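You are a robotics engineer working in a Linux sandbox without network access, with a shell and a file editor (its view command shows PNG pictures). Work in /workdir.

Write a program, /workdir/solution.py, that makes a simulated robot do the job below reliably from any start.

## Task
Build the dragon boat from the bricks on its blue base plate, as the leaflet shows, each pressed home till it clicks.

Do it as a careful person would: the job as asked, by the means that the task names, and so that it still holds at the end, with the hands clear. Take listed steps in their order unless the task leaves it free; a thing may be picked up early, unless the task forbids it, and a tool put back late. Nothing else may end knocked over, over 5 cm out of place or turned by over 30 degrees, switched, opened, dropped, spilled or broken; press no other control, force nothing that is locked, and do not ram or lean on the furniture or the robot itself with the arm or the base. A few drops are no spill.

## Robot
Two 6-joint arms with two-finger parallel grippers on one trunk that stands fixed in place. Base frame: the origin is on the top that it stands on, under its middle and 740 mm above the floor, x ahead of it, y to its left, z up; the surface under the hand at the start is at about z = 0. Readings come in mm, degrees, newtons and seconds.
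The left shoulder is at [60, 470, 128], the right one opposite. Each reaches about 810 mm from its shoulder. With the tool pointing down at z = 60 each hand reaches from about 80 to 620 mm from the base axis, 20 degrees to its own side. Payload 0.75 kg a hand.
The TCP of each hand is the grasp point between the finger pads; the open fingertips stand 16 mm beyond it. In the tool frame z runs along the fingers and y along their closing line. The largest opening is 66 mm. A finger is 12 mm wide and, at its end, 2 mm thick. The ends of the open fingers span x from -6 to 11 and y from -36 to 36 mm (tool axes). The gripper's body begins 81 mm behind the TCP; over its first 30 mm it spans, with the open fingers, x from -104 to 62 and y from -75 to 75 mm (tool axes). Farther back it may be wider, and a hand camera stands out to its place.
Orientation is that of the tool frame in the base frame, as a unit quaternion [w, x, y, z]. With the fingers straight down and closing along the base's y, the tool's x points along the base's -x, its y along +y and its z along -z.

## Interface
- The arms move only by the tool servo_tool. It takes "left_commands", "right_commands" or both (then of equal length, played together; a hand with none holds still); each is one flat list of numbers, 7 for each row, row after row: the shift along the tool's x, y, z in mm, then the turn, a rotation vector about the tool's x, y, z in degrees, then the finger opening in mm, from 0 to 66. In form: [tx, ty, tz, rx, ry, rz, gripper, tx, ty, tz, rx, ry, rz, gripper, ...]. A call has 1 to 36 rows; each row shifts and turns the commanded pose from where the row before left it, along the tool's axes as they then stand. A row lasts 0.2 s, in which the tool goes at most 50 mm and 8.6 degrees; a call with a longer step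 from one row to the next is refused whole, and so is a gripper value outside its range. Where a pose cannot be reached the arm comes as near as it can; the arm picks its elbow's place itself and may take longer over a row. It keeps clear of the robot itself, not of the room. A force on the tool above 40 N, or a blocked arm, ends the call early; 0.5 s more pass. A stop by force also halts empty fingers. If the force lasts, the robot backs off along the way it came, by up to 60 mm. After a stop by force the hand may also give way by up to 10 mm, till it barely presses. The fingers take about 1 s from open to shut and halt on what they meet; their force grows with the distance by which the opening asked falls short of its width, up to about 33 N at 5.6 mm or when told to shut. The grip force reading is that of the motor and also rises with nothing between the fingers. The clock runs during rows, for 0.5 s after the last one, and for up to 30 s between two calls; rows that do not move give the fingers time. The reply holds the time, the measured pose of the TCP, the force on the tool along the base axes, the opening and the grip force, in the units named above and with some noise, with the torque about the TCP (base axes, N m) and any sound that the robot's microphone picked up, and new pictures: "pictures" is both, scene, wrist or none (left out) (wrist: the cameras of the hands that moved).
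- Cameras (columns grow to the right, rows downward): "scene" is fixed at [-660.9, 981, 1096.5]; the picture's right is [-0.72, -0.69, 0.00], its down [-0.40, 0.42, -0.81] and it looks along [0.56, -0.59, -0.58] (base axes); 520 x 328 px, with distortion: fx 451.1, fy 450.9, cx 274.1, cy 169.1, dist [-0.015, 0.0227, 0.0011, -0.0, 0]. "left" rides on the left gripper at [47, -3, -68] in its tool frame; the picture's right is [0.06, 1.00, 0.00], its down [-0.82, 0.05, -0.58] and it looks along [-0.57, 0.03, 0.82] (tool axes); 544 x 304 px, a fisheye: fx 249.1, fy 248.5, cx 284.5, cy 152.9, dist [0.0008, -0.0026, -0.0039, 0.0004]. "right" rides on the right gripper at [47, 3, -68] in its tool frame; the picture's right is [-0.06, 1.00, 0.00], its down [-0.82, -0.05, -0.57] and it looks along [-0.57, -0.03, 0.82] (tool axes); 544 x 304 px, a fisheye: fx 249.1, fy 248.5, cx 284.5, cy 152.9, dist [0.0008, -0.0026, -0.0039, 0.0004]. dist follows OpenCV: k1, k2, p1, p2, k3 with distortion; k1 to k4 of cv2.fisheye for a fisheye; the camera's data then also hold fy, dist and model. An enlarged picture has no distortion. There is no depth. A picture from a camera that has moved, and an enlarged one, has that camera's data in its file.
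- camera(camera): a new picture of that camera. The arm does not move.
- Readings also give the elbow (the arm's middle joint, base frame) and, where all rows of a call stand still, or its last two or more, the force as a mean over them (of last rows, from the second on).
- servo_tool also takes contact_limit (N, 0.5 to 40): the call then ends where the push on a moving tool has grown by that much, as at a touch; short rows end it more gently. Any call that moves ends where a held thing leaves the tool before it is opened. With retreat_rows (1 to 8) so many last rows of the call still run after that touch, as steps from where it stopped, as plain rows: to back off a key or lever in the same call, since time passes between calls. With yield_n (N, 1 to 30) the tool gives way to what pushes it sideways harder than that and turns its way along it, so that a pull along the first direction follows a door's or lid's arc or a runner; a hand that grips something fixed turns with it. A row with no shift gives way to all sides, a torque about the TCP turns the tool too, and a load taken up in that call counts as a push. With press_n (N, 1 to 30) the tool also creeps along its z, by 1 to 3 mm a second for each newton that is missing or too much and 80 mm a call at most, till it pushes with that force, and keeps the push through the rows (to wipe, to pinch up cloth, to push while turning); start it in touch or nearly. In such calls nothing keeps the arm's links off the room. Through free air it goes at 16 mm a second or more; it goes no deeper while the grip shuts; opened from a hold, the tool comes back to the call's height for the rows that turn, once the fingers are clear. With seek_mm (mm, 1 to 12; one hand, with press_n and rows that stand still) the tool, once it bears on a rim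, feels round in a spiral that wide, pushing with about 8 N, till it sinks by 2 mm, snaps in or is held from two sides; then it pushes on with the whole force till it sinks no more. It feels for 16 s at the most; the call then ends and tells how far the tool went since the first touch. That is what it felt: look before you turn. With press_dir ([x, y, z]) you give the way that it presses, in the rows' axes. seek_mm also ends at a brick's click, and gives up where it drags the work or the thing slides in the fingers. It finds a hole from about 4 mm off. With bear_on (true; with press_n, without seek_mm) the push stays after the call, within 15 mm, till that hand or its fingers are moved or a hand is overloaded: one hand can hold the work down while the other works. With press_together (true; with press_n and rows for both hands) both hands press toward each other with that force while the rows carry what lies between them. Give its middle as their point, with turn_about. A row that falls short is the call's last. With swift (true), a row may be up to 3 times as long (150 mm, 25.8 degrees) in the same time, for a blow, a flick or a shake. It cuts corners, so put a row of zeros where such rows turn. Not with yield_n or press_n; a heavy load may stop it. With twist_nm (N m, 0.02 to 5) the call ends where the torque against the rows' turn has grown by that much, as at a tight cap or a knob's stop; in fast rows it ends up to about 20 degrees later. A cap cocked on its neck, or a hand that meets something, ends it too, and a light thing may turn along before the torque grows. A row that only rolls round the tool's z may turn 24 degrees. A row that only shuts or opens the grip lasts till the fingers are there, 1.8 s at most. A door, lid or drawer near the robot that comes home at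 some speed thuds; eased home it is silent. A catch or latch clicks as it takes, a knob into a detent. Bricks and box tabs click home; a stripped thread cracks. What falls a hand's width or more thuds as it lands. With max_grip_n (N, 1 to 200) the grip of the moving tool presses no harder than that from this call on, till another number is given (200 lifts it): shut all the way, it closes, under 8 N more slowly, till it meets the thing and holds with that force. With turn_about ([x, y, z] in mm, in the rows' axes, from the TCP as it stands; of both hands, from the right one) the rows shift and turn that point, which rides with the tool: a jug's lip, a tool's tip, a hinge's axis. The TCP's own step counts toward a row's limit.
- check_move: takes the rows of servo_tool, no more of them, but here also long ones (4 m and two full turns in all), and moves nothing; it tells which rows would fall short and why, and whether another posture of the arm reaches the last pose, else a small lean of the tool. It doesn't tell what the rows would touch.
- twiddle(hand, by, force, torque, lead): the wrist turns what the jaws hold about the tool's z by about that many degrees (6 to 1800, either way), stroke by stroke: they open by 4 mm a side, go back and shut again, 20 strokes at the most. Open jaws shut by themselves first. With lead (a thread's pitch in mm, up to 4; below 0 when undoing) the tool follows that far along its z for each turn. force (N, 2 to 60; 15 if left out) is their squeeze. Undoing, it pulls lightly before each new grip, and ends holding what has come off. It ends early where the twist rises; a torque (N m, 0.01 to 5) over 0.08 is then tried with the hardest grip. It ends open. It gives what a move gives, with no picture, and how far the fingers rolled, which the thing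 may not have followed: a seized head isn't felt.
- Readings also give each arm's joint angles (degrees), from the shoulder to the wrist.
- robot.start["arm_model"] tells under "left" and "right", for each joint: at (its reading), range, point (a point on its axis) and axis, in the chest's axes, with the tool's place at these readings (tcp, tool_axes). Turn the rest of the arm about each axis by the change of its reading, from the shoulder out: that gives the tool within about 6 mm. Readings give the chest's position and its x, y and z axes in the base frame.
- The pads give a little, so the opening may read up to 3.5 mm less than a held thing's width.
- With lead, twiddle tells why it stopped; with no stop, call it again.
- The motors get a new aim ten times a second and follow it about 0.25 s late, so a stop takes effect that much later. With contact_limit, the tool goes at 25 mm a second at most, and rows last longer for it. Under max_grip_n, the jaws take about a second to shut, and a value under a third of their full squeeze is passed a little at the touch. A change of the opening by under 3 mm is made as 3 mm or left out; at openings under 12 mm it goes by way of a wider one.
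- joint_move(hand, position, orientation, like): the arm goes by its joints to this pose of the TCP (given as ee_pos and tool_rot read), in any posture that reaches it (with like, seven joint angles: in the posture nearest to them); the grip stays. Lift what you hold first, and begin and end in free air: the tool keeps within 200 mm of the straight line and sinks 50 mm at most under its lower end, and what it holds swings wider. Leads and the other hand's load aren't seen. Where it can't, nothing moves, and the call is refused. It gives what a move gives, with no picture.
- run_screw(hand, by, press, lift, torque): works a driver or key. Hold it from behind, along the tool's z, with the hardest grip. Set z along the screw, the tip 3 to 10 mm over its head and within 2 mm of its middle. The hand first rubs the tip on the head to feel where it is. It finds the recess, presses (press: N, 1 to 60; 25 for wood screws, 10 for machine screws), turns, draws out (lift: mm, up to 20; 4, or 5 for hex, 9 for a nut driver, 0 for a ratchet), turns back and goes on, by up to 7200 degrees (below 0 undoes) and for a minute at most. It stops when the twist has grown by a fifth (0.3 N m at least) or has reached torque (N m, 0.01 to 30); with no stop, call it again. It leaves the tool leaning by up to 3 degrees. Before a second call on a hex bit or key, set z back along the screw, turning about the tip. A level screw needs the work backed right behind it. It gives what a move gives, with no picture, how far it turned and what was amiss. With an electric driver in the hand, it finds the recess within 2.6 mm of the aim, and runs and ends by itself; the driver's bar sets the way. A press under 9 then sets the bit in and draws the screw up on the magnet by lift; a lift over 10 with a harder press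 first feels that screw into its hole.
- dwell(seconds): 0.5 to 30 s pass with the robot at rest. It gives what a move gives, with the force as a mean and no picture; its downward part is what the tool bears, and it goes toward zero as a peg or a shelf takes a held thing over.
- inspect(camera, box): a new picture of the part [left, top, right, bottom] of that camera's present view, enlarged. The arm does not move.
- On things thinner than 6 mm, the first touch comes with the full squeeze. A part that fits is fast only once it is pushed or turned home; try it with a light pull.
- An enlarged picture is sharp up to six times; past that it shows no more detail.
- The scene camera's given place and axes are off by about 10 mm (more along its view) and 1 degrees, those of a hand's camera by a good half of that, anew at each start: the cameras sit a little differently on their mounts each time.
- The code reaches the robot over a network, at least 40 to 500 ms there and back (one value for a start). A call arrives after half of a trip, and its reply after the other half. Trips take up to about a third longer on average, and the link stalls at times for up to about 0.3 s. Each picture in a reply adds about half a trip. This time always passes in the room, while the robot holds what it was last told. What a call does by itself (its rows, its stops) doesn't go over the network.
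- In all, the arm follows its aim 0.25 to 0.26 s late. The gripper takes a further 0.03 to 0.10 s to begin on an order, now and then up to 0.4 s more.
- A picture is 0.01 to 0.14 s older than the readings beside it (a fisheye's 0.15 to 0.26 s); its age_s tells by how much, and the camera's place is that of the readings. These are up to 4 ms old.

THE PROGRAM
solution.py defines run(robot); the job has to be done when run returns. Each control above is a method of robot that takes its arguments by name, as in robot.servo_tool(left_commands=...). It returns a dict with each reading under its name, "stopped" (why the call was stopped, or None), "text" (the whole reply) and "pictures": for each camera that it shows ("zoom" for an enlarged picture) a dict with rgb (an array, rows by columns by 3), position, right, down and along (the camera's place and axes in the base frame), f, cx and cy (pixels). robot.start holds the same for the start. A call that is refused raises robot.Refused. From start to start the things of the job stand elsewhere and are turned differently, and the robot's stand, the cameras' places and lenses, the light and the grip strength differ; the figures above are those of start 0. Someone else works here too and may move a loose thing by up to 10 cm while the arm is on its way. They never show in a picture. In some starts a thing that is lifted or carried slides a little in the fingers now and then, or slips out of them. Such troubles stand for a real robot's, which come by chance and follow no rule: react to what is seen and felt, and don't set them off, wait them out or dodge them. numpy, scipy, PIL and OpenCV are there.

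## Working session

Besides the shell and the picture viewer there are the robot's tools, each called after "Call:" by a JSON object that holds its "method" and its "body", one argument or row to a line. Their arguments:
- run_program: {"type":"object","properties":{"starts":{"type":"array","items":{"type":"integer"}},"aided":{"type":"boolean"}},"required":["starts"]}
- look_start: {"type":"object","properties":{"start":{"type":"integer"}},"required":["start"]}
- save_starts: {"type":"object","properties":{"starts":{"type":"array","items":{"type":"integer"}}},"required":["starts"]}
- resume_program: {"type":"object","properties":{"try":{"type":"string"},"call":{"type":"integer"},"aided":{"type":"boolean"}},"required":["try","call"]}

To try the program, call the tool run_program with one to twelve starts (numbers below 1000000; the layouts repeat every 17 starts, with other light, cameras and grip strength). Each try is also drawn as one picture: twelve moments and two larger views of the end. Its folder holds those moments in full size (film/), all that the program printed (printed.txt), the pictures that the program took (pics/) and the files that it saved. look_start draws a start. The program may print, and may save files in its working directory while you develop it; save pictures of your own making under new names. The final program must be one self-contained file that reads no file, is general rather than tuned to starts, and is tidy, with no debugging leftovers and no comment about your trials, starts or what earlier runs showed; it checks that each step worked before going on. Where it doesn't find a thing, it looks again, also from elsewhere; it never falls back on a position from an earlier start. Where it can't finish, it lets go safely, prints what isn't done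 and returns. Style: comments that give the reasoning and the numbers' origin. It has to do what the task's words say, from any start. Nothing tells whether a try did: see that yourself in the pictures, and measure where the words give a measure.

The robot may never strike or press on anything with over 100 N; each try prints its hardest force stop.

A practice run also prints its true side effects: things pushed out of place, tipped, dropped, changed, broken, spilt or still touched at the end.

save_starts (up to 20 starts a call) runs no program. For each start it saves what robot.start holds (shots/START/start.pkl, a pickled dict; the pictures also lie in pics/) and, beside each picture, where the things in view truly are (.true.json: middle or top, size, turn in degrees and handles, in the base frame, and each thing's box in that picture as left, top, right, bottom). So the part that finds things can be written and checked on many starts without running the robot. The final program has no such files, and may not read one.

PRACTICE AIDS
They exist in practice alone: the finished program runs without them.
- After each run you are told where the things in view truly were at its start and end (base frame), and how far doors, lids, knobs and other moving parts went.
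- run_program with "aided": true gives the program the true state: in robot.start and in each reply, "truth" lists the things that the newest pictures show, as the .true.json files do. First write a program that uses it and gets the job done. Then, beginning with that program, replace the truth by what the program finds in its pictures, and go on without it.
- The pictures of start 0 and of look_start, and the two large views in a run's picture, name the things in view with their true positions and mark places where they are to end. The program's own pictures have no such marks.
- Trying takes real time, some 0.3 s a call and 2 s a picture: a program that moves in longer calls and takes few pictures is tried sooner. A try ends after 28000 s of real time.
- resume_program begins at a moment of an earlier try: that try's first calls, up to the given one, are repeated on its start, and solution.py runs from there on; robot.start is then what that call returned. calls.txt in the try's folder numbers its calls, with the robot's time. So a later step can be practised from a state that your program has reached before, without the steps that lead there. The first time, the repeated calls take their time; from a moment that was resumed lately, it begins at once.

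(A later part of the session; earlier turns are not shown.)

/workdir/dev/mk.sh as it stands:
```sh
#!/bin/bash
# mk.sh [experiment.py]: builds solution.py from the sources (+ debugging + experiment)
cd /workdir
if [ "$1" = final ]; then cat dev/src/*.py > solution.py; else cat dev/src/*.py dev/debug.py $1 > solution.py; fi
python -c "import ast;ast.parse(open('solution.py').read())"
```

```bash
cd /workdir && cat dev/src/80_builder.py | sed -n 1,330p
```

```text
# ---------------------------------------------------------------- building
# Looks that cover the mat and its surroundings; each takes in about 300 mm.
SURVEY = [np.array([x, side * y, MAT]) for side in (1, -1)
          for x, y in ((190, 70), (190, 210), (230, 350), (400, 350), (400, 210), (400, 70))]
# (distance, yaw, tilt) of the looks at the plate that tell the arms' errors: they work every joint.
CALIBRATION_VIEWS = ((270, 0, (0, 0)), (230, 60, (0, 0)), (230, -60, (0, 0)), (230, 0, (18, 0)), (230, 0, (-18, 0)),
                     (240, 20, (0, -20)), (230, -20, (0, 15)), (240, 120, (0, -10)), (240, -120, (0, -10)))
# Resting on the studs, a brick is STUD_H above its place. Within about 0.5 mm of it, their rounded tops let it
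# drop by 0.9 mm: below this height it has caught.
CAUGHT = 3.6
# Where it is slid to, in two rounds (mm along and across the boat): its place as seen, then all round that.
FEELING = (((0, 0), (-0.9, 0)), ((0, 0.8), (0.9, 0), (0, -0.8), (-0.9, 0)))


class Unfinished(Exception):
    """The job cannot be carried on."""


def offset(T, slot):
    """How far a pose on the plate is from a slot: along the boat, across it and up."""
    return T[:3, 3] - slot[:3, 3]


def has_caught(T, slot):
    off = offset(T, slot)
    return off[2] < CAUGHT and norm(off[:2]) < 0.8


class Builder:
    def __init__(self, robot):
        self.scene, self.link = Scene(), Link(robot)
        self.arms = [Arm(self.link, 'left'), Arm(self.link, 'right')]
        self.fast = 0       # the link's count of clicks when the last brick had been built in
        self.well_calibrated = False

    # ------------------------------------------------------------ getting about

    def go(self, arm, goal, with_boat=False):
        """Moves to a pose, as low as leaves 20 mm between the hand, its load and all that is known.
        The soft joints stray by up to a centimetre on the way, so 12 mm must do where the arm reaches no higher."""
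        scene, points = self.scene, hand_points(max(arm.grip, arm.opening))
        if arm.load:
            points = np.vstack([points, apply(arm.load.T, arm.load.kind.outline[::3])])
        if with_boat:
            points = np.vstack([points, apply(inverse(arm.tool) @ scene.plate, BASE.outline[::3])])
        routes = []
        for swerve, height in itertools.product((False, True), np.arange(min(arm.tool[2, 3], goal[2, 3]), 330, 8)):
            route = [shift(z=max(0, height - T[2, 3])) @ T for T in (arm.tool, goal)]
            if swerve:      # to where the hand has room to turn, between the mast and the leaflet
                route[1:1] = [shift(x=np.clip(T[0, 3], 210, 330) - T[0, 3]) @ T for T in route]
            poses = route[:1] + [T for leg in zip(route, route[1:]) for T in arm.line(*leg, 80)]
            room = round(min(scene.room(poses, points, scene.boat if with_boat else None).min(), 20))
            routes.append(((min(room, 12) - 5 * sum(not arm.reaches(T, 0) for T in poses), room), route))
            if routes[-1][0] == (12, 20):
                break
        for T in max(routes, key=lambda entry: entry[0])[1] + [goal]:
            if off_by(arm.tool, T) > 3:
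                arm.move(T, 60 if with_boat else 150)

    def park(self, arm):
        """Takes a hand to its own side, high over the bricks and out of the other's way."""
        home = flat(260, 340 * arm.sign, 220, 0) @ DOWN
        if off_by(arm.tool, home) > 40:
            self.go(arm, home)

    def travel(self, arm, goal):
        """Only one arm is over the work at a time."""
        self.park(next(other for other in self.arms if other is not arm))
        self.go(arm, goal)

    def nearest(self, point):
        return min(self.arms, key=lambda arm: (not arm.load, norm(point - arm.shoulder)))

    # ------------------------------------------------------------ looking

    def look_at(self, arm, target, distance=260, yaw=0, tilt=(0, 0)):
        """A wide picture of the target, or None if the arm has no safe pose for it."""
        for T in arm.viewpoints(target, distance, yaw, tilt):
            if arm.reaches(T) and T[2, 3] > 90 and self.scene.room([T], hand_points(66))[0] > 20:
                self.travel(arm, T)
                return arm.look(WIDE)
        return None

    def find_boat(self):
        """Looks for the plate where it last was, then all over the mat, following any blue that shows."""
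        scene = self.scene
        for target in ([] if scene.plate is None else [scene.plate[:3, 3]]) + SURVEY:
            for _ in range(2):
                picture = self.look_at(self.nearest(target), target, 290)
                if picture is None:
                    break
                if scene.note_boat(picture):
                    return picture
                blue = np.argwhere(has_colour(picture.colours, 'blue') & (picture.free > 0))[:, ::-1]
                if len(blue) < 2000:
                    break
                target = np.median(picture.on_level(blue, MAT), 0)
                if scene.plate is not None:
                    scene.plate = pose(scene.plate[:3, :3], target)
        raise Unfinished('the base plate is not to be found')

    def calibrate(self):
        """Works out each camera's mount from its fingers and its cast from the mat, and then the joints' errors
        from looks at the plate."""
        for arm in self.arms:
            self.park(arm)
            for distance in (230, 180, 280, 200):
                self.look_at(arm, SURVEY[1] * [1.5, arm.sign, 1], distance)
                if find_fingers(arm):
                    break
            else:
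                raise Unfinished(f'the {arm.side} camera does not show its fingers')
            balance_colours(arm)
        self.find_boat()
        sightings, worst = [], 0
        for arm, view in itertools.product(self.arms, CALIBRATION_VIEWS):
            picture = self.look_at(arm, self.scene.plate[:3, 3], *view)
            if picture and self.scene.note_boat(picture):
                sightings.append((arm, arm.joints, inverse(picture.eye) @ self.scene.plate))
                self.scene.plate, worst = solve_arms(self.arms, [sightings])
            elif picture:
                self.find_boat()
        self.well_calibrated = all(sum(seer is arm for seer, _, _ in sightings) >= 6 for arm in self.arms)
        if worst > 3:
            # The plate was moved between two of the looks, or one of them misled: find out which.
            groupings = ([[sightings[:n], sightings[n:]] for n in range(1, len(sightings))]
                         + [[sightings[:n] + sightings[n + 1:]] for n in range(len(sightings))])
            solve_arms(self.arms, min(groupings, key=lambda series: solve_arms(self.arms, series)[1]))
            self.find_boat()

    def survey(self):
        """Finds the mat and the loose bricks."""
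        pictures = []
        for target in SURVEY[::-1]:
            picture = self.look_at(self.nearest(target), target)
            if picture:
                self.scene.note_bricks(picture)
                pictures.append(picture)
        mat, share = find_mat(pictures)
        if share < 0.25:    # it is about 0.5 with the bricks and the plate on the mat
            raise Mishap('the mat does not show')
        self.scene.mat = mat
        for picture in pictures:
            self.note_strays(picture)

    def note_strays(self, picture):
        """Takes a second, slanting look at whatever in a picture may be a missing brick that does not stand
        upright. It looks at the studs or at the hollow, whichever is higher, for seen edge-on the two are easily
        confused; where they are equally high, it looks away from the shoulder."""
        scene = self.scene
        for kind in scene.missing():
            for stray, quality in scene.find_strays(picture, kind):
                arm, axis = self.nearest(stray.middle), stray.T[:3, 2]
                outward = arm.outward(stray.middle)
                axis = axis * np.sign(axis @ turn(z=outward)[:3, :3] @ [0.2, 0, -1])
                yaw = wrap(np.degrees(np.arctan2(axis[1], axis[0])) - outward)
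                second = (self.look_at(arm, stray.middle, 200, yaw, (0, -25))
                          or self.look_at(arm, stray.middle, 200, yaw / 2))
                found = second and scene.find_again(second, stray)
                if found or quality > 0.85:
                    scene.add_loose(found or stray)
                if kind not in scene.missing():
                    break

    def search(self):
        """Looks for missing bricks: first round where one was lost, then everywhere."""
        scene, targets = self.scene, SURVEY
        if scene.lost is not None:
            lost, scene.lost = np.r_[scene.lost[:2], MAT], None
            targets = [lost] + sorted([lost + 70 * np.array(way) for way in SIDEWAYS] + SURVEY,
                                      key=lambda target: (self.nearest(target) is not self.nearest(lost),
                                                          norm(target - lost)))
        # Light glares on a brick from one side only, so a second round looks from another.
        for yaw, target in itertools.product((0, 50), targets):
            picture = self.look_at(self.nearest(target), target, 290 if scene.over_plate(target, 40) else 260, yaw)
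            if picture:
                if scene.over_plate(target, 60) and scene.note_boat(picture):
                    scene.note_bricks(picture, scene.todo[0][1][2, 3])
                scene.note_bricks(picture)
                self.note_strays(picture)
            if not scene.missing():
                return

    def watch_boat(self, arm):
        """A close picture that shows the boat where it was."""
        before, picture = self.scene.plate, arm.look(CLOSE)
        if not self.scene.note_boat(picture) or off_by(self.scene.plate, before) > 12:
            raise Mishap('the boat is not where it was seen')
        return picture

    def watch(self, arm):
        """The load's pose on the plate. One picture shows both, so the arm's errors drop out."""
        self.watch_boat(arm)
        if arm.load.doubts:
            raise Mishap(f'the {arm.load.kind.name} does not show in the fingers')
        return inverse(self.scene.plate) @ arm.held

    # ------------------------------------------------------------ handling

    def take(self, parts, berth):
        """Closes in on the handiest of the parts, looking again at each stage, and grips and lifts it."""
        scene = self.scene
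        neighbours = [other for other in scene.loose if any(norm(other.middle - part.middle) < NEAR for part in parts)]
        hold = choose_hold(scene, self.arms, parts, berth) or choose_hold(scene, self.arms, neighbours, berth)
        if hold is None:
            scene.lose(parts[0])
            raise Mishap(f'the {parts[0].kind.name} cannot be reached where it was seen')
        arm, part, T, grip, kind = hold.arm, hold.part, hold.T, hold.grip, hold.part.kind
        width = width_in(kind, grip)
        arm.grip = 66
        self.travel(arm, T @ grip @ shift(z=-45))
        picture = arm.look(CLOSE)
        found = scene.find_again(picture, part)
        if found:
            if found.kind is not kind or off_by(like(found.T, kind, T), T) > 20:
                scene.loose.remove(part)
                scene.add_loose(found)
                raise Mishap(f'the {kind.name} looks otherwise from close by')
            T = like(found.T, kind, T)
        arm.grip = opening_for(scene, T @ grip, width, part)[0]
        for height in (45, 24, 0):
            # The tighter the opening, the truer the aim has to be.
            within = min(1.5, (arm.grip - width) / 2 - 0.5)
            for _ in range(4):
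                if height < 45:
                    arm.move(T @ grip @ shift(z=-height), 60, within=0.7 * within)
                    picture = arm.look(CLOSE)
                T, quality = fit_in_place(picture, kind, T, (3,) * 6)
                if quality < 0.55:
                    scene.lose(part)
                    raise Mishap(f'the {kind.name} is not where it was seen')
                part.T, miss = T, off_by(arm.tool, T @ grip @ shift(z=-height))
                if height == 45 or miss < within:
                    break
            else:
                if miss > 4:
                    raise Mishap(f'the fingers do not get down to the {kind.name}')
        # Closing centres the part and squares it to the pads; the rest of its offset stays.
        rest = six(inverse(arm.tool) @ T @ grip) * [1, 0, 1, 0, 1, kind.form == 'round']
        opening = arm.grip
        arm.set_grip(0)
        if abs(arm.opening + PADS - width) > 3.5:
            arm.set_grip(opening)
            raise Mishap(f'the fingers did not close properly on the {kind.name}')
        scene.loose.remove(part)
        arm.load = Part(kind, nudge(rest) @ inverse(grip))
        arm.move(shift(z=ABOVE) @ arm.tool, 80)
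        arm.look(CLOSE)

    def let_go(self, arm, play, T):
        """Opens by that much more than the load is wide and draws clear. The load is expected to stay at T."""
        part, arm.load = Part(arm.load.kind, T), None
        self.scene.loose.append(part)
        arm.set_grip(min(arm.opening + PADS + play, 66))
        arm.move(arm.tool @ shift(z=-ABOVE), 60)
        return part

    def put_down(self, arm, berth):
        """Sets the load on a free spot of the mat, after a look to see that it is still free."""
        scene, kind = self.scene, arm.load.kind
        spot = choose_spot(scene, self.arms, arm, berth)
        if spot is None:
            raise Unfinished(f'there is no room to put down the {kind.name}')
        release, settled = spot
        self.travel(arm, shift(z=ABOVE) @ release @ inverse(arm.load.T))
        scene.note_bricks(arm.look(CLOSE))
        if scene.room([settled], kind.outline)[0] < 2:
            raise Mishap(f'something lies where the {kind.name} was to be put down')
        arm.move(shift(z=-1.5) @ release @ inverse(arm.load.T), 50)
        self.let_go(arm, 8, settled)
        scene.note_bricks(arm.look(CLOSE))

    def carry_boat(self, berth):
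        """Lifts the plate, with whatever is built on it, and lays it at the berth."""
        scene = self.scene
        choice = choose_boat_grip(scene, self.arms, berth)
        if choice is None:
            raise Unfinished('the base plate lies where it can neither be built on nor be moved')
        arm, grip, opening = choice
        arm.grip = opening
        self.travel(arm, scene.plate @ grip @ shift(z=-45))
        self.watch_boat(arm)
        for height in (10, 10, 0, 0):
            arm.move(scene.plate @ grip @ shift(z=-height), 60, within=0.8)
            self.watch_boat(arm)
        arm.set_grip(0)
        try:
            if arm.opening < opening - 15:
                raise Mishap('the fingers did not close properly on the boat')
            held = inverse(arm.tool) @ scene.plate
            arm.move(shift(z=12) @ arm.tool, 40)
            scene.plate = arm.tool @ held
            self.go(arm, shift(z=12) @ berth @ inverse(held), with_boat=True)
            arm.move(berth @ inverse(held), 40)
            scene.plate = berth
        finally:
            arm.set_grip(opening + 1)
        arm.move(shift(z=45) @ arm.tool, 60)
        self.find_boat()
        if not scene.built:
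            scene.plate = like(scene.plate, BASE, turn(z=-90))
            if not self.well_calibrated:
                # It lay too far from one arm for most of the looks. Now both can take them: begin afresh.
                scene.mat, scene.loose = None, []

    # ------------------------------------------------------------ pressing home

    def line_up(self, arm, place):
        """Brings the load to a pose on the plate by eye. Returns whether it has caught on its studs instead,
        as it may if it slides down in the fingers; lifting it again would then lift the boat."""
        for _ in range(4):
            arm.move(self.scene.plate @ place @ inverse(arm.load.T), 60, within=1.3)
            T = self.watch(arm)
            if has_caught(T, self.scene.todo[0][1]):
                return True
            if not fit_to_press(arm.load.kind, inverse(arm.load.T)):
                raise Mishap(f'the {arm.load.kind.name} has slid in the fingers')
            if off_by(T, place) < 1.8:
                break
        if off_by(T, place) > 5:
            raise Mishap(f'the {arm.load.kind.name} does not line up with its place')
        return False

    def slide(self, arm, slot, spot, low, fast):
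        """Slides the load on the studs to a spot near its place, going by the joints' readings.

        Returns whether it is time to push: it has dropped below the height `low`, or it sticks, or fewer
        than `fast` bricks still sit fast. Once a joint has popped, sliding on would only tip the tower.
```

```bash
cd /workdir && cat dev/src/80_builder.py | sed -n 330,520p
```

```text
        than `fast` bricks still sit fast. Once a joint has popped, sliding on would only tip the tower.
        """
        plate, trail = self.scene.plate, []
        for number in range(6):
            T = inverse(plate) @ arm.held
            off = offset(T, slot)
            way, trail = spot - off[:2], trail[-3:] + [off]
            stuck = number > 2 and np.ptp(trail, axis=0)[:2].max() < 0.35
            if off[2] < low and norm(off[:2]) < 1.3 or stuck or self.link.fast < fast:
                return True
            if norm(way) < 0.3 or number == 5:
                return False
            # Friction holds it back by about a millimetre, and going a little too far does no harm.
            way += (0.5 if number else 1.0) * unit(way)
            arm.rub(plate[:2, :2] @ way, wrap(heading(slot) - heading(T)), afresh=number == 0)

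    def find_studs(self, arm, slot, start):
        """Sets the load on the studs at `start`, and slides it till it drops. Returns whether it seems to have."""
        fast = self.link.fast
        arm.touch_down(self.scene.plate @ shift(z=STUD_H) @ start @ inverse(arm.load.T))
        for number in range(len(FEELING) + 1):
            T = self.watch(arm)
            off = offset(T, slot)
            if has_caught(T, slot) or number == len(FEELING) or norm(off[:2]) > 5:
                return has_caught(T, slot)
            # If it is still high, it hardly touches. In free air a newton would take it about a millimetre lower.
            arm.bear(arm.thrust + 2 * number + np.clip(off[2] - STUD_H, 0, 3))
            low = min(offset(inverse(self.scene.plate) @ arm.held, slot)[2] - 0.4, CAUGHT)
            if any(self.slide(arm, slot, np.sign(off[0]) * np.array(spot), low, fast) for spot in FEELING[number]):
                return True

    def drive_home(self, arm, slot):
        """Pushes ever harder till the load clicks, and any joint under it that has popped.
        Returns False if it still stands on top of the studs."""
        def height():
            return offset(inverse(self.scene.plate) @ arm.held, slot)[2]

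        def has_sunk():
            # Studs that have not caught give by 0.4 mm at most. No mishap is raised here: lifting a brick
            # that is half way home would lift the boat.
            self.scene.note_boat(arm.look(CLOSE))
            return height() < max(start - 0.55, 2.0)

        start, due, force = height(), max(self.link.fast, len(self.scene.built)) + 1, 14
        while not arm.push(self.scene.plate @ slot @ inverse(arm.load.T), force) and self.link.fast < due:
            more = min(6, 38 - norm(arm.force), 44 - force)     # a reading of 40 N would stop the arm
            if more < 1.5 or force > 25 and not has_sunk():
                break
            force += more
        return self.link.fast >= due or has_sunk()

    def press_home(self, arm):
        """Puts the load, which is the brick due next, on the boat."""
        scene = self.scene
        kind, slot = scene.todo[0]
        # The brick lands a little toward the head, so that its drop can be felt against the height it had
        # there. That also keeps it from rubbing down a neighbour and shoving the light plate about. But the
        # orange ones stand on their towers' rear edges, where a drag to the rear could lever a joint open;
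        # and a round one drops from a millimetre off, with a jerk that could do the same, so it is aimed dead on.
        beside = scene.bricks.holds([apply(slot, kind.corners)[:, 0].min() - 2, 0, slot[2, 3] + kind.height / 2])
        start = shift(x=2.0 if beside else {ORANGE: -1.5, ROUND: 0}.get(kind, 1.5)) @ slot
        self.travel(arm, shift(z=ABOVE) @ scene.plate @ start @ inverse(arm.load.T))
        self.watch(arm)
        if beside:
            self.line_up(arm, shift(z=ABOVE - 3) @ start)
        for _ in range(4):
            caught = self.line_up(arm, shift(z=STUD_H + 3) @ start) or self.find_studs(arm, slot, start)
            home = caught and self.drive_home(arm, slot)
            arm.ease()
            if home:
                if kind is BROWN:
                    # Beside an oar the fingers stand between studs, and could prise the bricks there loose.
                    # So they open only a little, and the boat is lifted to drop clear of them as they do.
                    arm.move(shift(z=4) @ arm.tool, 20)
                return self.confirm(self.let_go(arm, 1.8 if kind is BROWN else 12, scene.plate @ slot))
        raise Mishap(f'the {kind.name} does not find its studs')

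    def hover(self, spot, height, opening):
        """Brings the handiest pair of fingertips over a pose on the plate. Returns the arm and its grip there."""
        plate = self.scene.plate
        arm, grip = min(((arm, spot @ grip_at((0, 0, 0), yaw)) for arm in self.arms for yaw in (0, 180)),
                        key=lambda way: (not can_work(way[0], plate @ way[1]), off_by(way[0].tool, plate @ way[1])))
        arm.grip = opening
        self.travel(arm, plate @ grip @ shift(z=-height))
        return arm, grip

    def tamp(self, kind, slot):
        """Presses a brick with a fingertip on each of a column's two studs: the first and the last column
        that is borne from below, is bare, and has no tall neighbour."""
        def filled(x, z):
            return self.scene.boat.holds(apply(slot, [x, 0, z]))

        columns = sorted(x for x in kind.studs[:, 0] if filled(x, -2) and not filled(x, kind.height + 2)
                         and not any(filled(x + step, kind.height + 12) for step in (-PITCH, PITCH)))
        for x in {*columns[:1], *columns[-1:]}:
            arm, grip = self.hover(slot @ shift(x, 0, kind.height + STUD_H), 20, opening=PITCH - 3)
            for height in (20, 7):
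                arm.move(self.scene.plate @ grip @ shift(z=-height), 60, within=1.0)
                self.watch_boat(arm)
            fast = self.link.fast
            for force in (10, 18, 26, 32):
                if arm.push(self.scene.plate @ grip, force) or self.link.fast > fast or norm(arm.force) > 32:
                    break
            arm.ease()
            arm.move(shift(z=20) @ arm.tool, 60)

    def mend(self):
        """Presses brick after brick, the latest first, till every joint that has popped has clicked again."""
        for kind, slot in self.scene.built[::-1]:
            if self.link.fast < len(self.scene.built):
                self.tamp(kind, slot)

    def confirm(self, part):
        """Checks that a brick that lies at its place is level with it and has clicked; if not, presses it again."""
        scene = self.scene
        kind, slot = scene.todo[0]
        for tamped in range(3):
            arm, _ = self.hover(slot @ shift(*grip_point(kind)), ABOVE, opening=44)
            seen = like(inverse(scene.plate) @ part.T, kind, slot)
            picture = self.watch_boat(arm)
            T, quality = max((scene.fit_on_boat(picture, kind, X) for X in (slot, seen)), key=lambda entry: entry[1])
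            if quality < 0.45:
                scene.lose(part)
                raise Mishap(f'the {kind.name} does not show at its place')
            part.T, off = scene.plate @ T, offset(T, slot)
            # The picture tells the height to a millimetre at worst; a brick that has only caught is 3 mm high.
            if norm(off[:2]) < 2 and (off[2] < 2 if self.link.fast > self.fast else off[2] < 1.2 and tamped):
                scene.add_built(part)
                if self.link.fast <= self.fast:
                    self.mend()
                self.fast = self.link.fast
                return None
            if off[2] > 2.5 and (tamped or norm(off[:2]) > 1):
                return self.take([part], scene.plate)
            if tamped < 2:
                self.tamp(kind, slot)
        raise Mishap(f'the {kind.name} does not go home')

    # ------------------------------------------------------------ the job

    def step(self):
        """Does the one thing that is due next, going by what is held and where things were last seen."""
        scene = self.scene
        kind, slot = scene.todo[0]
        berth = choose_berth(scene, self.arms)
        holder = next((arm for arm in self.arms if arm.load), None)
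        placed = [part for part in scene.of_kind(kind)
                  if off_by(like(part.T, kind, scene.plate @ slot), scene.plate @ slot) < 8]
        # Bricks that have fallen on the plate, or that lie where it has to go, are cleared first.
        clutter = ([part for part in scene.loose if scene.over_plate(part.middle)]
                   or berth is not scene.plate and in_the_way(scene, berth))
        if holder:
            if (berth is scene.plate and not clutter and holder.load.kind is kind and holder.load.doubts < 3
                    and can_press(holder, kind, inverse(holder.load.T), berth @ slot)):
                self.press_home(holder)
            else:
                self.put_down(holder, berth)
        elif scene.lost is not None or not scene.of_kind(kind):
            self.search()
            if not scene.of_kind(kind):
                raise Unfinished(f'no {kind.name} is to be found')
        elif placed:
            self.confirm(placed[0])
        elif clutter or berth is scene.plate:
            self.take(clutter or scene.of_kind(kind), berth)
        else:
            self.carry_boat(berth)

    def finish(self):
        """Sees to it that all joints have clicked, and takes a last look at the top of each tower."""
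        scene = self.scene
        self.mend()
        tops = [(kind, slot) for kind, slot in scene.built if not any(map(scene.bricks.holds, apply(slot, kind.studs)))]
        picture = self.find_boat()
        for kind, slot in tops:
            T, quality = scene.fit_on_boat(picture, kind, slot)
            if quality < 0.45 or off_by(T, slot) > 4:
                raise Unfinished(f'the {kind.name} no longer shows at its place')
        if self.link.fast < len(scene.built):
            raise Unfinished('all bricks are in their places, but not all were heard to click')

    def recover(self):
        """Draws clear after a mishap, and finds out what is still held and where the boat is."""
        for arm in self.arms:
            if arm.tool[2, 3] < 200:
                arm.back_off()
            if arm.load and arm.opening < 10:       # no brick is under 15 mm wide
                self.scene.lost, arm.load = arm.held[:3, 3], None
                arm.set_grip(66)
        self.find_boat()
```

View /workdir/tmp/a.png

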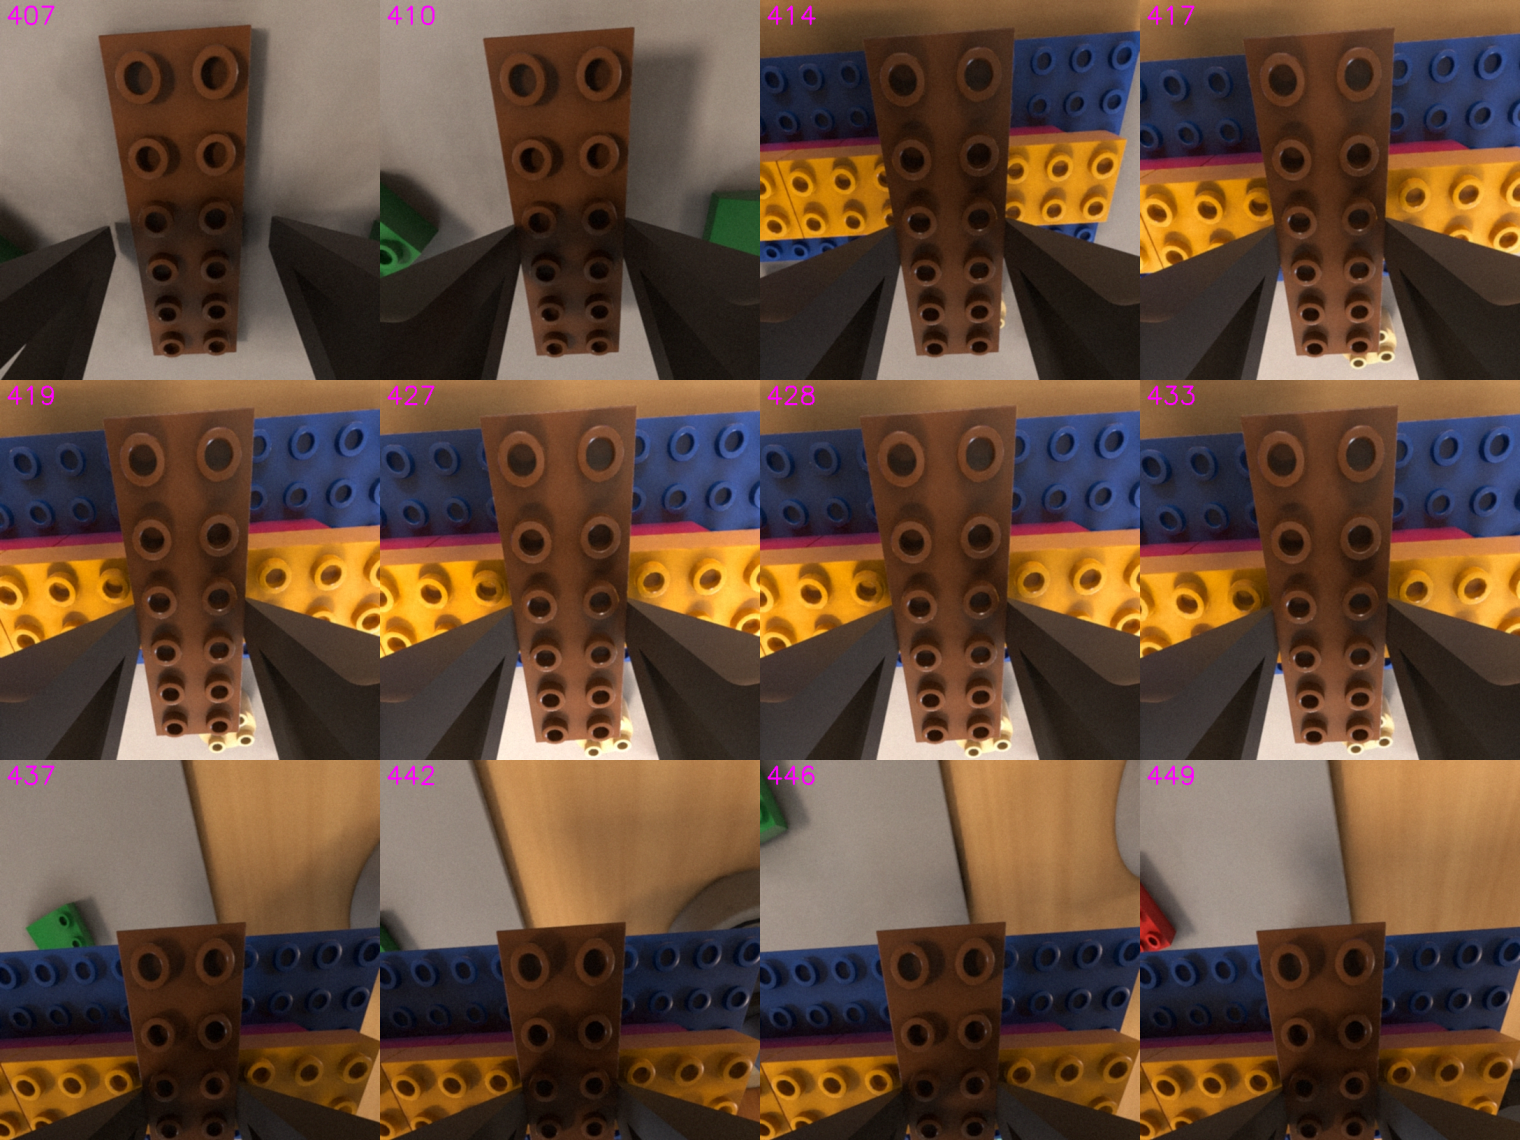

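```bash
cd /workdir && cat dev/src/60_scene.py
```

```text
# ---------------------------------------------------------------- the scene
MAT_HALF = np.array([160.0, 380.0])     # half the mat's depth and width, from pictures


def inside(T, half, points):
    """How far (mm) points lie inside the rectangle of that half size about T; negative outside."""
    return (half - np.abs(apply(inverse(T), points)[..., :2])).min(-1)


def like(T, kind, other):
    """Of the poses in which a part looks as it does at T, the one turned most like `other`."""
    return max((T @ turn(z=a) for a in kind.turns), key=lambda X: X[:3, 0] @ other[:3, 0])


def find_mat(pictures):
    """The pose of the mat-sized rectangle that takes in most grey and least else, and by what share of it
    the grey outweighs the rest."""
    cell, found = 4, []
    grid = np.mgrid[0:700:cell, -600:600:cell, MAT:MAT + 1].reshape(3, 700 // cell, -1).transpose(1, 2, 0)
    greys = [has_colour(picture.colours, 'grey').astype(np.float32) * 2 - 1 for picture in pictures]
    for yaw in np.arange(-4, 4.1, 0.5):     # the robot stands nearly square to the table
        votes, looks = 0, 1e-3
        for picture, grey in zip(pictures, greys):
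            points = apply(inverse(picture.eye) @ turn(z=yaw), grid)
            shown = picture.shows(points)
            votes, looks = votes + shown * picture.sample(grey, picture.project(points)), looks + shown
        size = tuple(int(2 * half / cell) + 1 for half in MAT_HALF[::-1])
        share = cv2.blur(votes / looks, size, borderType=cv2.BORDER_CONSTANT)
        found.append((turn(z=yaw) @ shift(*grid.reshape(-1, 3)[share.argmax()]), share.max()))
    return max(found, key=lambda entry: entry[1])


class Scene:
    """What is where, as last seen. `built` and `todo` list kinds with their poses on the plate;
    `lost` is where a brick last was that has gone missing since the last search."""

    def __init__(self):
        self.plate = self.mat = self.lost = None
        self.loose, self.built, self.todo = [], [], leaflet_slots()
        self.boat, self.bricks = Shape().add(BASE, np.eye(4)), Shape()

    def add_built(self, part):
        self.loose.remove(part)
        self.built.append(self.todo.pop(0))
        self.boat.add(*self.built[-1])
        self.bricks.add(*self.built[-1])

    def add_loose(self, new):
        """Notes a sighting, unless it is of a brick that is built in."""
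        if self.bricks.holds(apply(inverse(self.plate), new.middle)):
            return
        self.loose = [part for part in self.loose if not part.clashes(new)] + [new]
        # One more than the leaflet needs means that the one seen longest ago has been moved.
        for part in self.of_kind(new.kind)[:-self.wanted(new.kind)]:
            self.loose.remove(part)

    def fit_on_boat(self, picture, kind, T):
        """Fits a brick about a pose on the plate, by the edges that the bricks round it leave in view."""
        shape = copy.copy(kind)
        shape.solids = kind.solids + Shape().add(self.bricks, inverse(T)).solids
        T, quality = fit_in_place(picture, shape, self.plate @ T, (2,) * 6)
        return inverse(self.plate) @ T, quality

    def lose(self, part):
        self.loose.remove(part)
        self.lost = part.middle

    def of_kind(self, kind):
        return [part for part in self.loose if part.kind is kind]

    def wanted(self, kind):
        return sum(other is kind for other, _ in self.todo)

    def alike(self, kind):
        """A kind, and then the others of its colour that are still wanted."""
        return [kind] + [other for other in KINDS
                         if other is not kind and other.colour == kind.colour and self.wanted(other)]

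    def slot_for(self, kind):
        return next(slot for other, slot in self.todo if other is kind)

    def missing(self):
        return [kind for kind in KINDS if len(self.of_kind(kind)) < self.wanted(kind)]

    def over_plate(self, point, margin=0):
        return inside(self.plate, BASE.half, point) > -margin

    def ground(self, points):
        """The height of the mat or the table under points."""
        return MAT * (inside(self.mat, MAT_HALF, points) > 0)

    def may_lie(self, part, skip=None):
        """Whether a part rests on the table, the mat, the boat or a brick other than `skip`, as far as one
        picture tells heights: to about 8 mm."""
        lowest = apply(part.T, part.kind.extremes)[:, 2].min()
        return lowest > -8 and (lowest < MAT + 8 or self.over_plate(part.middle, 10)
                                or self.room([part.T], part.kind.outline, skip)[0] < 8)

    def parts(self, skip=None):
        """Every part with its pose; `skip` is a loose one, or the boat, to be left out."""
        parts = [(part.kind, part.T) for part in self.loose if part is not skip]
        if self.plate is not None and skip is not self.boat:
            parts += [(BASE, self.plate)] + [(kind, self.plate @ slot) for kind, slot in self.built]
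        return parts

    def obstacles(self, skip, spare):
        """Boxes round all that a hand must keep off, as (poses of their middles, half sizes).
        Those round the bricks of the boat are `spare` mm larger all round."""
        boxes = [(np.eye(4), [50, 50, 1000])]      # the robot's mast
        if self.mat is not None:
            # The leaflet's board stands 12 mm behind the mat and leans back by 30 degrees.
            boxes.append((self.mat @ shift(MAT_HALF[0] + 12, 0, 0) @ turn(y=30) @ shift(x=50), [50, 320, 330]))
        for kind, T in self.parts(skip):
            half = np.array([*kind.half, (kind.height + STUD_H) / 2])
            aboard = spare and kind is not BASE and self.over_plate(T[:3, 3])
            boxes.append((T @ shift(z=half[2]), half + spare * aboard))
        return np.array([T for T, _ in boxes]), np.array([half for _, half in boxes], float)

    def room(self, poses, points, skip=None, spare=0):
        """For each pose, how near (mm) the points riding on it come to any obstacle; negative inside one."""
        boxes, halves = self.obstacles(skip, spare)
        rooms = []
        for T in poses:
            gaps = np.abs((apply(T, points) - boxes[:, None, :3, 3]) @ boxes[:, :3, :3]) - halves[:, None]
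            rooms.append((norm(np.maximum(gaps, 0)) + np.minimum(gaps.max(2), 0)).min())
        return np.array(rooms)

    def note_bricks(self, picture, level=0):
        """Brings the upright loose bricks up to date from a picture: those on the mat, or at that level on the boat."""
        kinds = [kind for kind in KINDS if self.wanted(kind)]
        found = recognise(picture, kinds, MAT + level, apply(self.plate, self.boat.studs))
        for kind, T, quality in sorted(found, key=lambda entry: entry[2]):
            part = Part(kind, T)
            # A poor sighting is better than none, but does not replace an earlier one.
            if (not level or self.over_plate(T[:3, 3])) and (quality > 0.65 or not any(map(part.clashes, self.loose))):
                self.add_loose(part)

    def clues(self, picture, kind, skip=None):
        """What may belong to a brick of that kind and to no known part: edges, pixels of its colour,
        and the pixels that are clear of other bricks."""
        bricks, plate = np.zeros((2, *picture.free.shape), bool)
        for other, T in self.parts(skip):
            # Grown by 9 pixels, some 5 mm, for what two looks may differ by.
            known = plate if other is BASE else bricks
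            known |= grown(outline_mask(picture, other, T), 9) & has_colour(picture.colours, other.colour)
        # The hollow of a brick that lies on its back is too dark to show its colour.
        colour = binary_fill_holes(has_colour(picture.colours, kind.colour)) & ~bricks & ~plate
        solid = ~grown(~colour, 2)      # without glints and thin fringes
        return edge_map(picture) * grown(solid, 4), colour, ~grown(bricks, 3)

    def find_strays(self, picture, kind):
        """Yields the unknown bricks of that kind's colour that seem to show in any attitude, with their quality."""
        edges, colour, clear = self.clues(picture, kind)
        pixels = strays(edges * clear, kind, picture.f / (picture.eye[2, 3] - MAT))
        # The leaflet, just behind the mat, has pictures of bricks.
        pixels = pixels[apply(inverse(self.mat), picture.on_level(pixels, MAT + 10))[:, 0] < MAT_HALF[0] + 15]
        for pixel in pixels[:6]:
            points = [picture.on_level([pixel], MAT + height)[0] for height in (10, 35, 60, 90)]
            points = points[:1] + [point for point in points[1:] if self.over_plate(point, 10)]
            stray, quality = match_anyhow(picture, self.alike(kind), edges, colour, points, self.may_lie)
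            if stray and not any(map(stray.clashes, self.loose)):
                yield stray, quality

    def find_again(self, picture, part):
        """What lies about where a part was seen, in any attitude and of any kind of its colour; None if nothing."""
        kinds = self.alike(part.kind)
        for kind, T, quality in recognise(picture, kinds, part.T[2, 3], apply(self.plate, self.boat.studs)):
            if quality > (0.7 if kind is part.kind else 0.8) and part.clashes(Part(kind, T)):
                return Part(kind, T)
        edges, colour, _ = self.clues(picture, part.kind, part)
        found, _ = match_anyhow(picture, kinds, edges, colour, [part.middle], lambda new: self.may_lie(new, part),
                                part.T)
        return found

    def blue_match(self, picture, plate, pixels, blue):
        """How well the pixels that are blue agree with the plate lying at that pose (0 to 1)."""
        points = apply(inverse(plate), picture.on_level(pixels, plate[2, 3] + PLATE_H))
        bare = inside(np.eye(4), BASE.half, points) > 0
        bare[bare] = ~self.bricks.hides(points[bare], apply(inverse(plate), picture.eye[:3, 3]))
        return (bare & blue).sum() / max((bare | blue).sum(), 1)

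    def grid_guess(self, picture):
        """A level pose near the plate's last one that lines up with the blue studs now in view."""
        marks = stud_marks(picture, self.plate[2, 3] + BASE.studs[0, 2])
        marks = marks[has_colour(np.median(rim_colours(picture, marks), 1), 'blue')] if len(marks) else marks
        level = flat(*self.plate[:3, 3], heading(self.plate))
        spots = apply(inverse(level), marks) @ [1, 1j, 0]
        steps = (spots[:, None] - spots).ravel()
        # Fourth powers make the steps to all four neighbours point the same way.
        twist = np.angle((steps[np.abs(np.abs(steps) - PITCH) < 2] ** 4).sum(), deg=True) / 4
        level = level @ turn(z=twist)
        phases = np.exp(2j * np.pi * (apply(inverse(level), marks)[:, :2] / PITCH - 0.5)).sum(0)
        return level @ shift(*np.angle(phases) / (2 * np.pi) * PITCH)

    def plate_guesses(self, picture):
        """Yields poses to fit the plate from. A bare one is the same either way round; the head is then
        put to the robot's right, as the leaflet has it."""
        if not self.built:
            for _, T, _ in recognise(picture, [BASE]):
                yield like(T, BASE, turn(z=-90) if self.plate is None else self.plate)
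        if self.plate is not None:
            yield self.plate
            yield self.grid_guess(picture)

    def note_boat(self, picture):
        """Brings the plate's pose up to date from a picture. Returns whether the picture shows it."""
        picture = copy.copy(picture)
        for part in self.loose:
            picture.cover(apply(inverse(picture.eye) @ part.T, part.kind.extremes))
        pixels = np.argwhere(picture.free[::8, ::8])[:, ::-1] * 8
        blue = has_colour(picture.colours[pixels[:, 1], pixels[:, 0]], 'blue')
        unmoved = None
        for T in self.plate_guesses(picture):
            # The studs fit just as well a whole pitch off; the blue outline tells which place is right.
            for _ in range(12):
                T, quality = fit_in_place(picture, self.boat, T, (5, 5, 5, 3, 3, 3))
                if unmoved is None and quality > 0.75 and self.plate is not None and off_by(T, self.plate) < 6:
                    unmoved = T
                tries = [T] + [T @ shift(*PITCH * np.array(way)) for way in SIDEWAYS]
                match = [self.blue_match(picture, X, pixels, blue) for X in tries]
                # With the plate's ends out of view all match alike, so it takes more to leave where it last lay.
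                if max(match) < match[0] + (0.05 if T is unmoved else 0.01):
                    break
                T = tries[np.argmax(match)]
            if quality > 0.6 and match[0] > 0.7 and blue.sum() > 60:
                self.plate = T
                return True
        # Close to a tall boat little blue shows, and that in shadow; but then its bricks leave no doubt.
        if unmoved is not None and self.built:
            self.plate = unmoved
        return self.plate is not None and self.plate is unmoved
```

```bash
cd /workdir && cat dev/debug.py | head -120; cat dev/exp/full.py; dev/mk.sh dev/exp/full.py
```

```text
# ---- development only
import pickle, time, os
np.set_printoptions(precision=1, suppress=True, linewidth=250)
LOG=open('log.txt','w'); B=[None]; CALLS=[0]; LAST=[{'clock':0}]; META={}; Q=[0,0]; NM=[0]
LIMIT=[20,2500,5]
def log(*a): print('%4d'%CALLS[0],*a,file=LOG,flush=True)
def hook(cls,name,before=None,after=None):
    f=getattr(cls,name) if cls else globals()[name]
    def g(*a,**k):
        if before: before(*a,**k)
        try: r=f(*a,**k)
        except (*MISHAPS,Unfinished) as e:
            if not hasattr(e,'logged'):
                e.logged=1; log('  !!',name,e)
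                if not isinstance(e,(Mishap,Unfinished)):
                    import traceback; log('TRACE',traceback.format_exc())
            raise
        if after: after(r,*a,**k)
        return r
    setattr(cls,name,g) if cls else globals().__setitem__(name,g)
def extra(r): return [l[:170] for l in r['text'].split('\n') if l.startswith('heard')]+([r['stopped'][:150]] if r.get('stopped') else [])
def called(r,link,control,**k):
    if 'clock' in r: LAST[0]=r
    x=extra(r)
    if x: log('   send',control,'t%.0f'%LAST[0]['clock'],x)
hook(Link,'call',before=lambda *a,**k:CALLS.__setitem__(0,CALLS[0]+1),after=called)
hook(Builder,'__init__',after=lambda r,s,robot:B.__setitem__(0,s))
def keep(p,arm,box,**k):
    sc=B[0].scene; p.n=CALLS[0]
    cv2.imwrite('p%04d.jpg'%p.n,p.rgb[...,::-1],[1,96])
    META[p.n]=dict(f=p.f,c=p.centre,eye=p.eye,tool=arm.tool,mount=arm.mount,opening=arm.opening,side=arm.side,plate=sc.plate,built=len(sc.built),load=arm.load and (arm.load.kind.name,arm.load.T),loose=[(q.kind.name,q.T) for q in sc.loose],mat=sc.mat,offsets=arm.offsets,gains=arm.gains)
hook(Arm,'look',after=keep)
_fit=fit
def fit(*a,**k):
    r=_fit(*a,**k); Q[0]=max(Q[0],r[1]); return r
hook(Arm,'track_load',before=lambda a,p:Q.__setitem__(0,0),after=lambda r,a,p:setattr(a,'q',Q[0]))
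_fip=fit_in_place
def fit_in_place(p,shape,T,spread,**o):
    r=_fip(p,shape,T,spread,**o); Q[1]=r[1]; return r
def inhand(arm):
    g=inverse(arm.load.T); return np.r_[apply(g,TIP)-grip_point(arm.load.kind),np.degrees(g[:2,2])]
def rel(arm):
    sc=B[0].scene; slot=sc.todo[0][1]; T=inverse(sc.plate)@arm.held; return np.r_[offset(T,slot),six(T@inverse(slot))[3:]]
def F(a): return LAST[0].get(a.side+'_wrist_force')
hook(Builder,'watch',after=lambda r,s,arm:log('    rel',rel(arm),'hand',inhand(arm),'q %.2f %.2f'%(arm.q,Q[1]),'plate',six(s.scene.plate)[[0,1,2,5]]))
hook(Scene,'add_built',before=lambda s,p:log('  BUILT',len(s.built)+1,six(inverse(s.plate@s.todo[0][1])@like(p.T,p.kind,s.plate@s.todo[0][1])),'fast',B[0].link.fast,'t%.0f'%LAST[0]['clock'],'%.2f'%Q[1]))
def chosen(h,*a):
    if h: log('take',h.arm.side,h.part.kind.name,h.T[:3,3],'studs',h.T[:3,2],'yaw %.0f'%heading(h.T),'tilt %.0f'%tilt_of(h.T@h.grip),'rel %.0f'%tilt_of(h.grip))
hook(None,'choose_hold',after=chosen)
def took(r,s,*a):
    for arm in s.arms:
        if arm.load: log('    held',inhand(arm),'q %.2f'%arm.q,'g',arm.opening)
hook(Builder,'take',after=took)
hook(Builder,'press_home',before=lambda s,a:log('press',a.side,a.load.kind.name))
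hook(Builder,'put_down',before=lambda s,a,b:log('put_down',a.side,a.load.kind.name))
hook(None,'choose_spot',after=lambda r,*a:r and log('   spot',r[0][:3,3],'lean %.0f -> %.0f'%(lean(r[0]),lean(r[1]))))
hook(Builder,'carry_boat',before=lambda s,b:log('carry_plate',six(s.scene.plate),six(b)),after=lambda r,s,b:log('  plate',six(s.scene.plate)))
hook(Builder,'calibrate',after=lambda r,s:log('calibrated',six(s.scene.plate),[a.offsets for a in s.arms]))
hook(Builder,'survey',after=lambda r,s:log('survey',len(s.scene.loose),'missing',[k.name for k in s.scene.missing()]))
hook(None,'find_mat',after=lambda r,p:log('mat',six(r[0]),'share %.2f'%r[1],'greys',[GREY/a.gains for a in B[0].arms]))
hook(Builder,'search',before=lambda s:log('search',[k.name for k in s.scene.missing()],s.scene.lost),after=lambda r,s:log('  searched',[k.name for k in s.scene.missing()]))
hook(Scene,'find_again',after=lambda r,s,p,part:log('  again',part.kind.name,part.middle,part.T[:3,2],'->',r and (r.kind.name,r.middle,r.T[:3,2])) if not r or r.kind is not part.kind or off_by(like(r.T,r.kind,part.T),part.T)>10 or quarters(r.T) else 0)
hook(Builder,'find_boat',after=lambda r,s:log('find_boat',six(s.scene.plate)))
hook(Builder,'tamp',before=lambda s,k,slot:log('tamp',k.name))
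hook(Builder,'recover',before=lambda s:NM.__setitem__(0,NM[0]+1))
def brake(s):
    if os.path.exists('/workdir/STOP') or NM[0]>LIMIT[2] or len(s.scene.built)>=LIMIT[0] or LAST[0]['clock']>LIMIT[1]: raise Unfinished('stopped for development')
hook(Builder,'step',before=brake)
def relq(a): return rel(a)[[0,1,2,5]] if a.load else ''
hook(Arm,'rub',after=lambda r,a,w,y,afresh:log('   rub','*' if afresh else ' ',(inverse(B[0].scene.plate)[:2,:2]@w),'->',relq(a),'lead',(a.aim-a.joints)[3:],'F',a.force))
hook(Arm,'touch_down',after=lambda r,a,g:log('   touch','F',F(a)))
hook(Arm,'bear',after=lambda r,a,f:log('   bear %.1f'%f,relq(a),a.force))
hook(Arm,'push',after=lambda r,a,g,f:log('   push %.0f'%f,'F',F(a),relq(a),'fast',a.link.fast,'t%.0f'%LAST[0]['clock']))
_run=run
def run(robot):
    t=time.process_time()
    try: _run(robot)
    finally: pickle.dump(META,open('meta.pkl','wb')); log('cpu %.0f'%(time.process_time()-t),'t%.0f'%LAST[0]['clock'])
LIMIT[:]=[21,4000,16]
```

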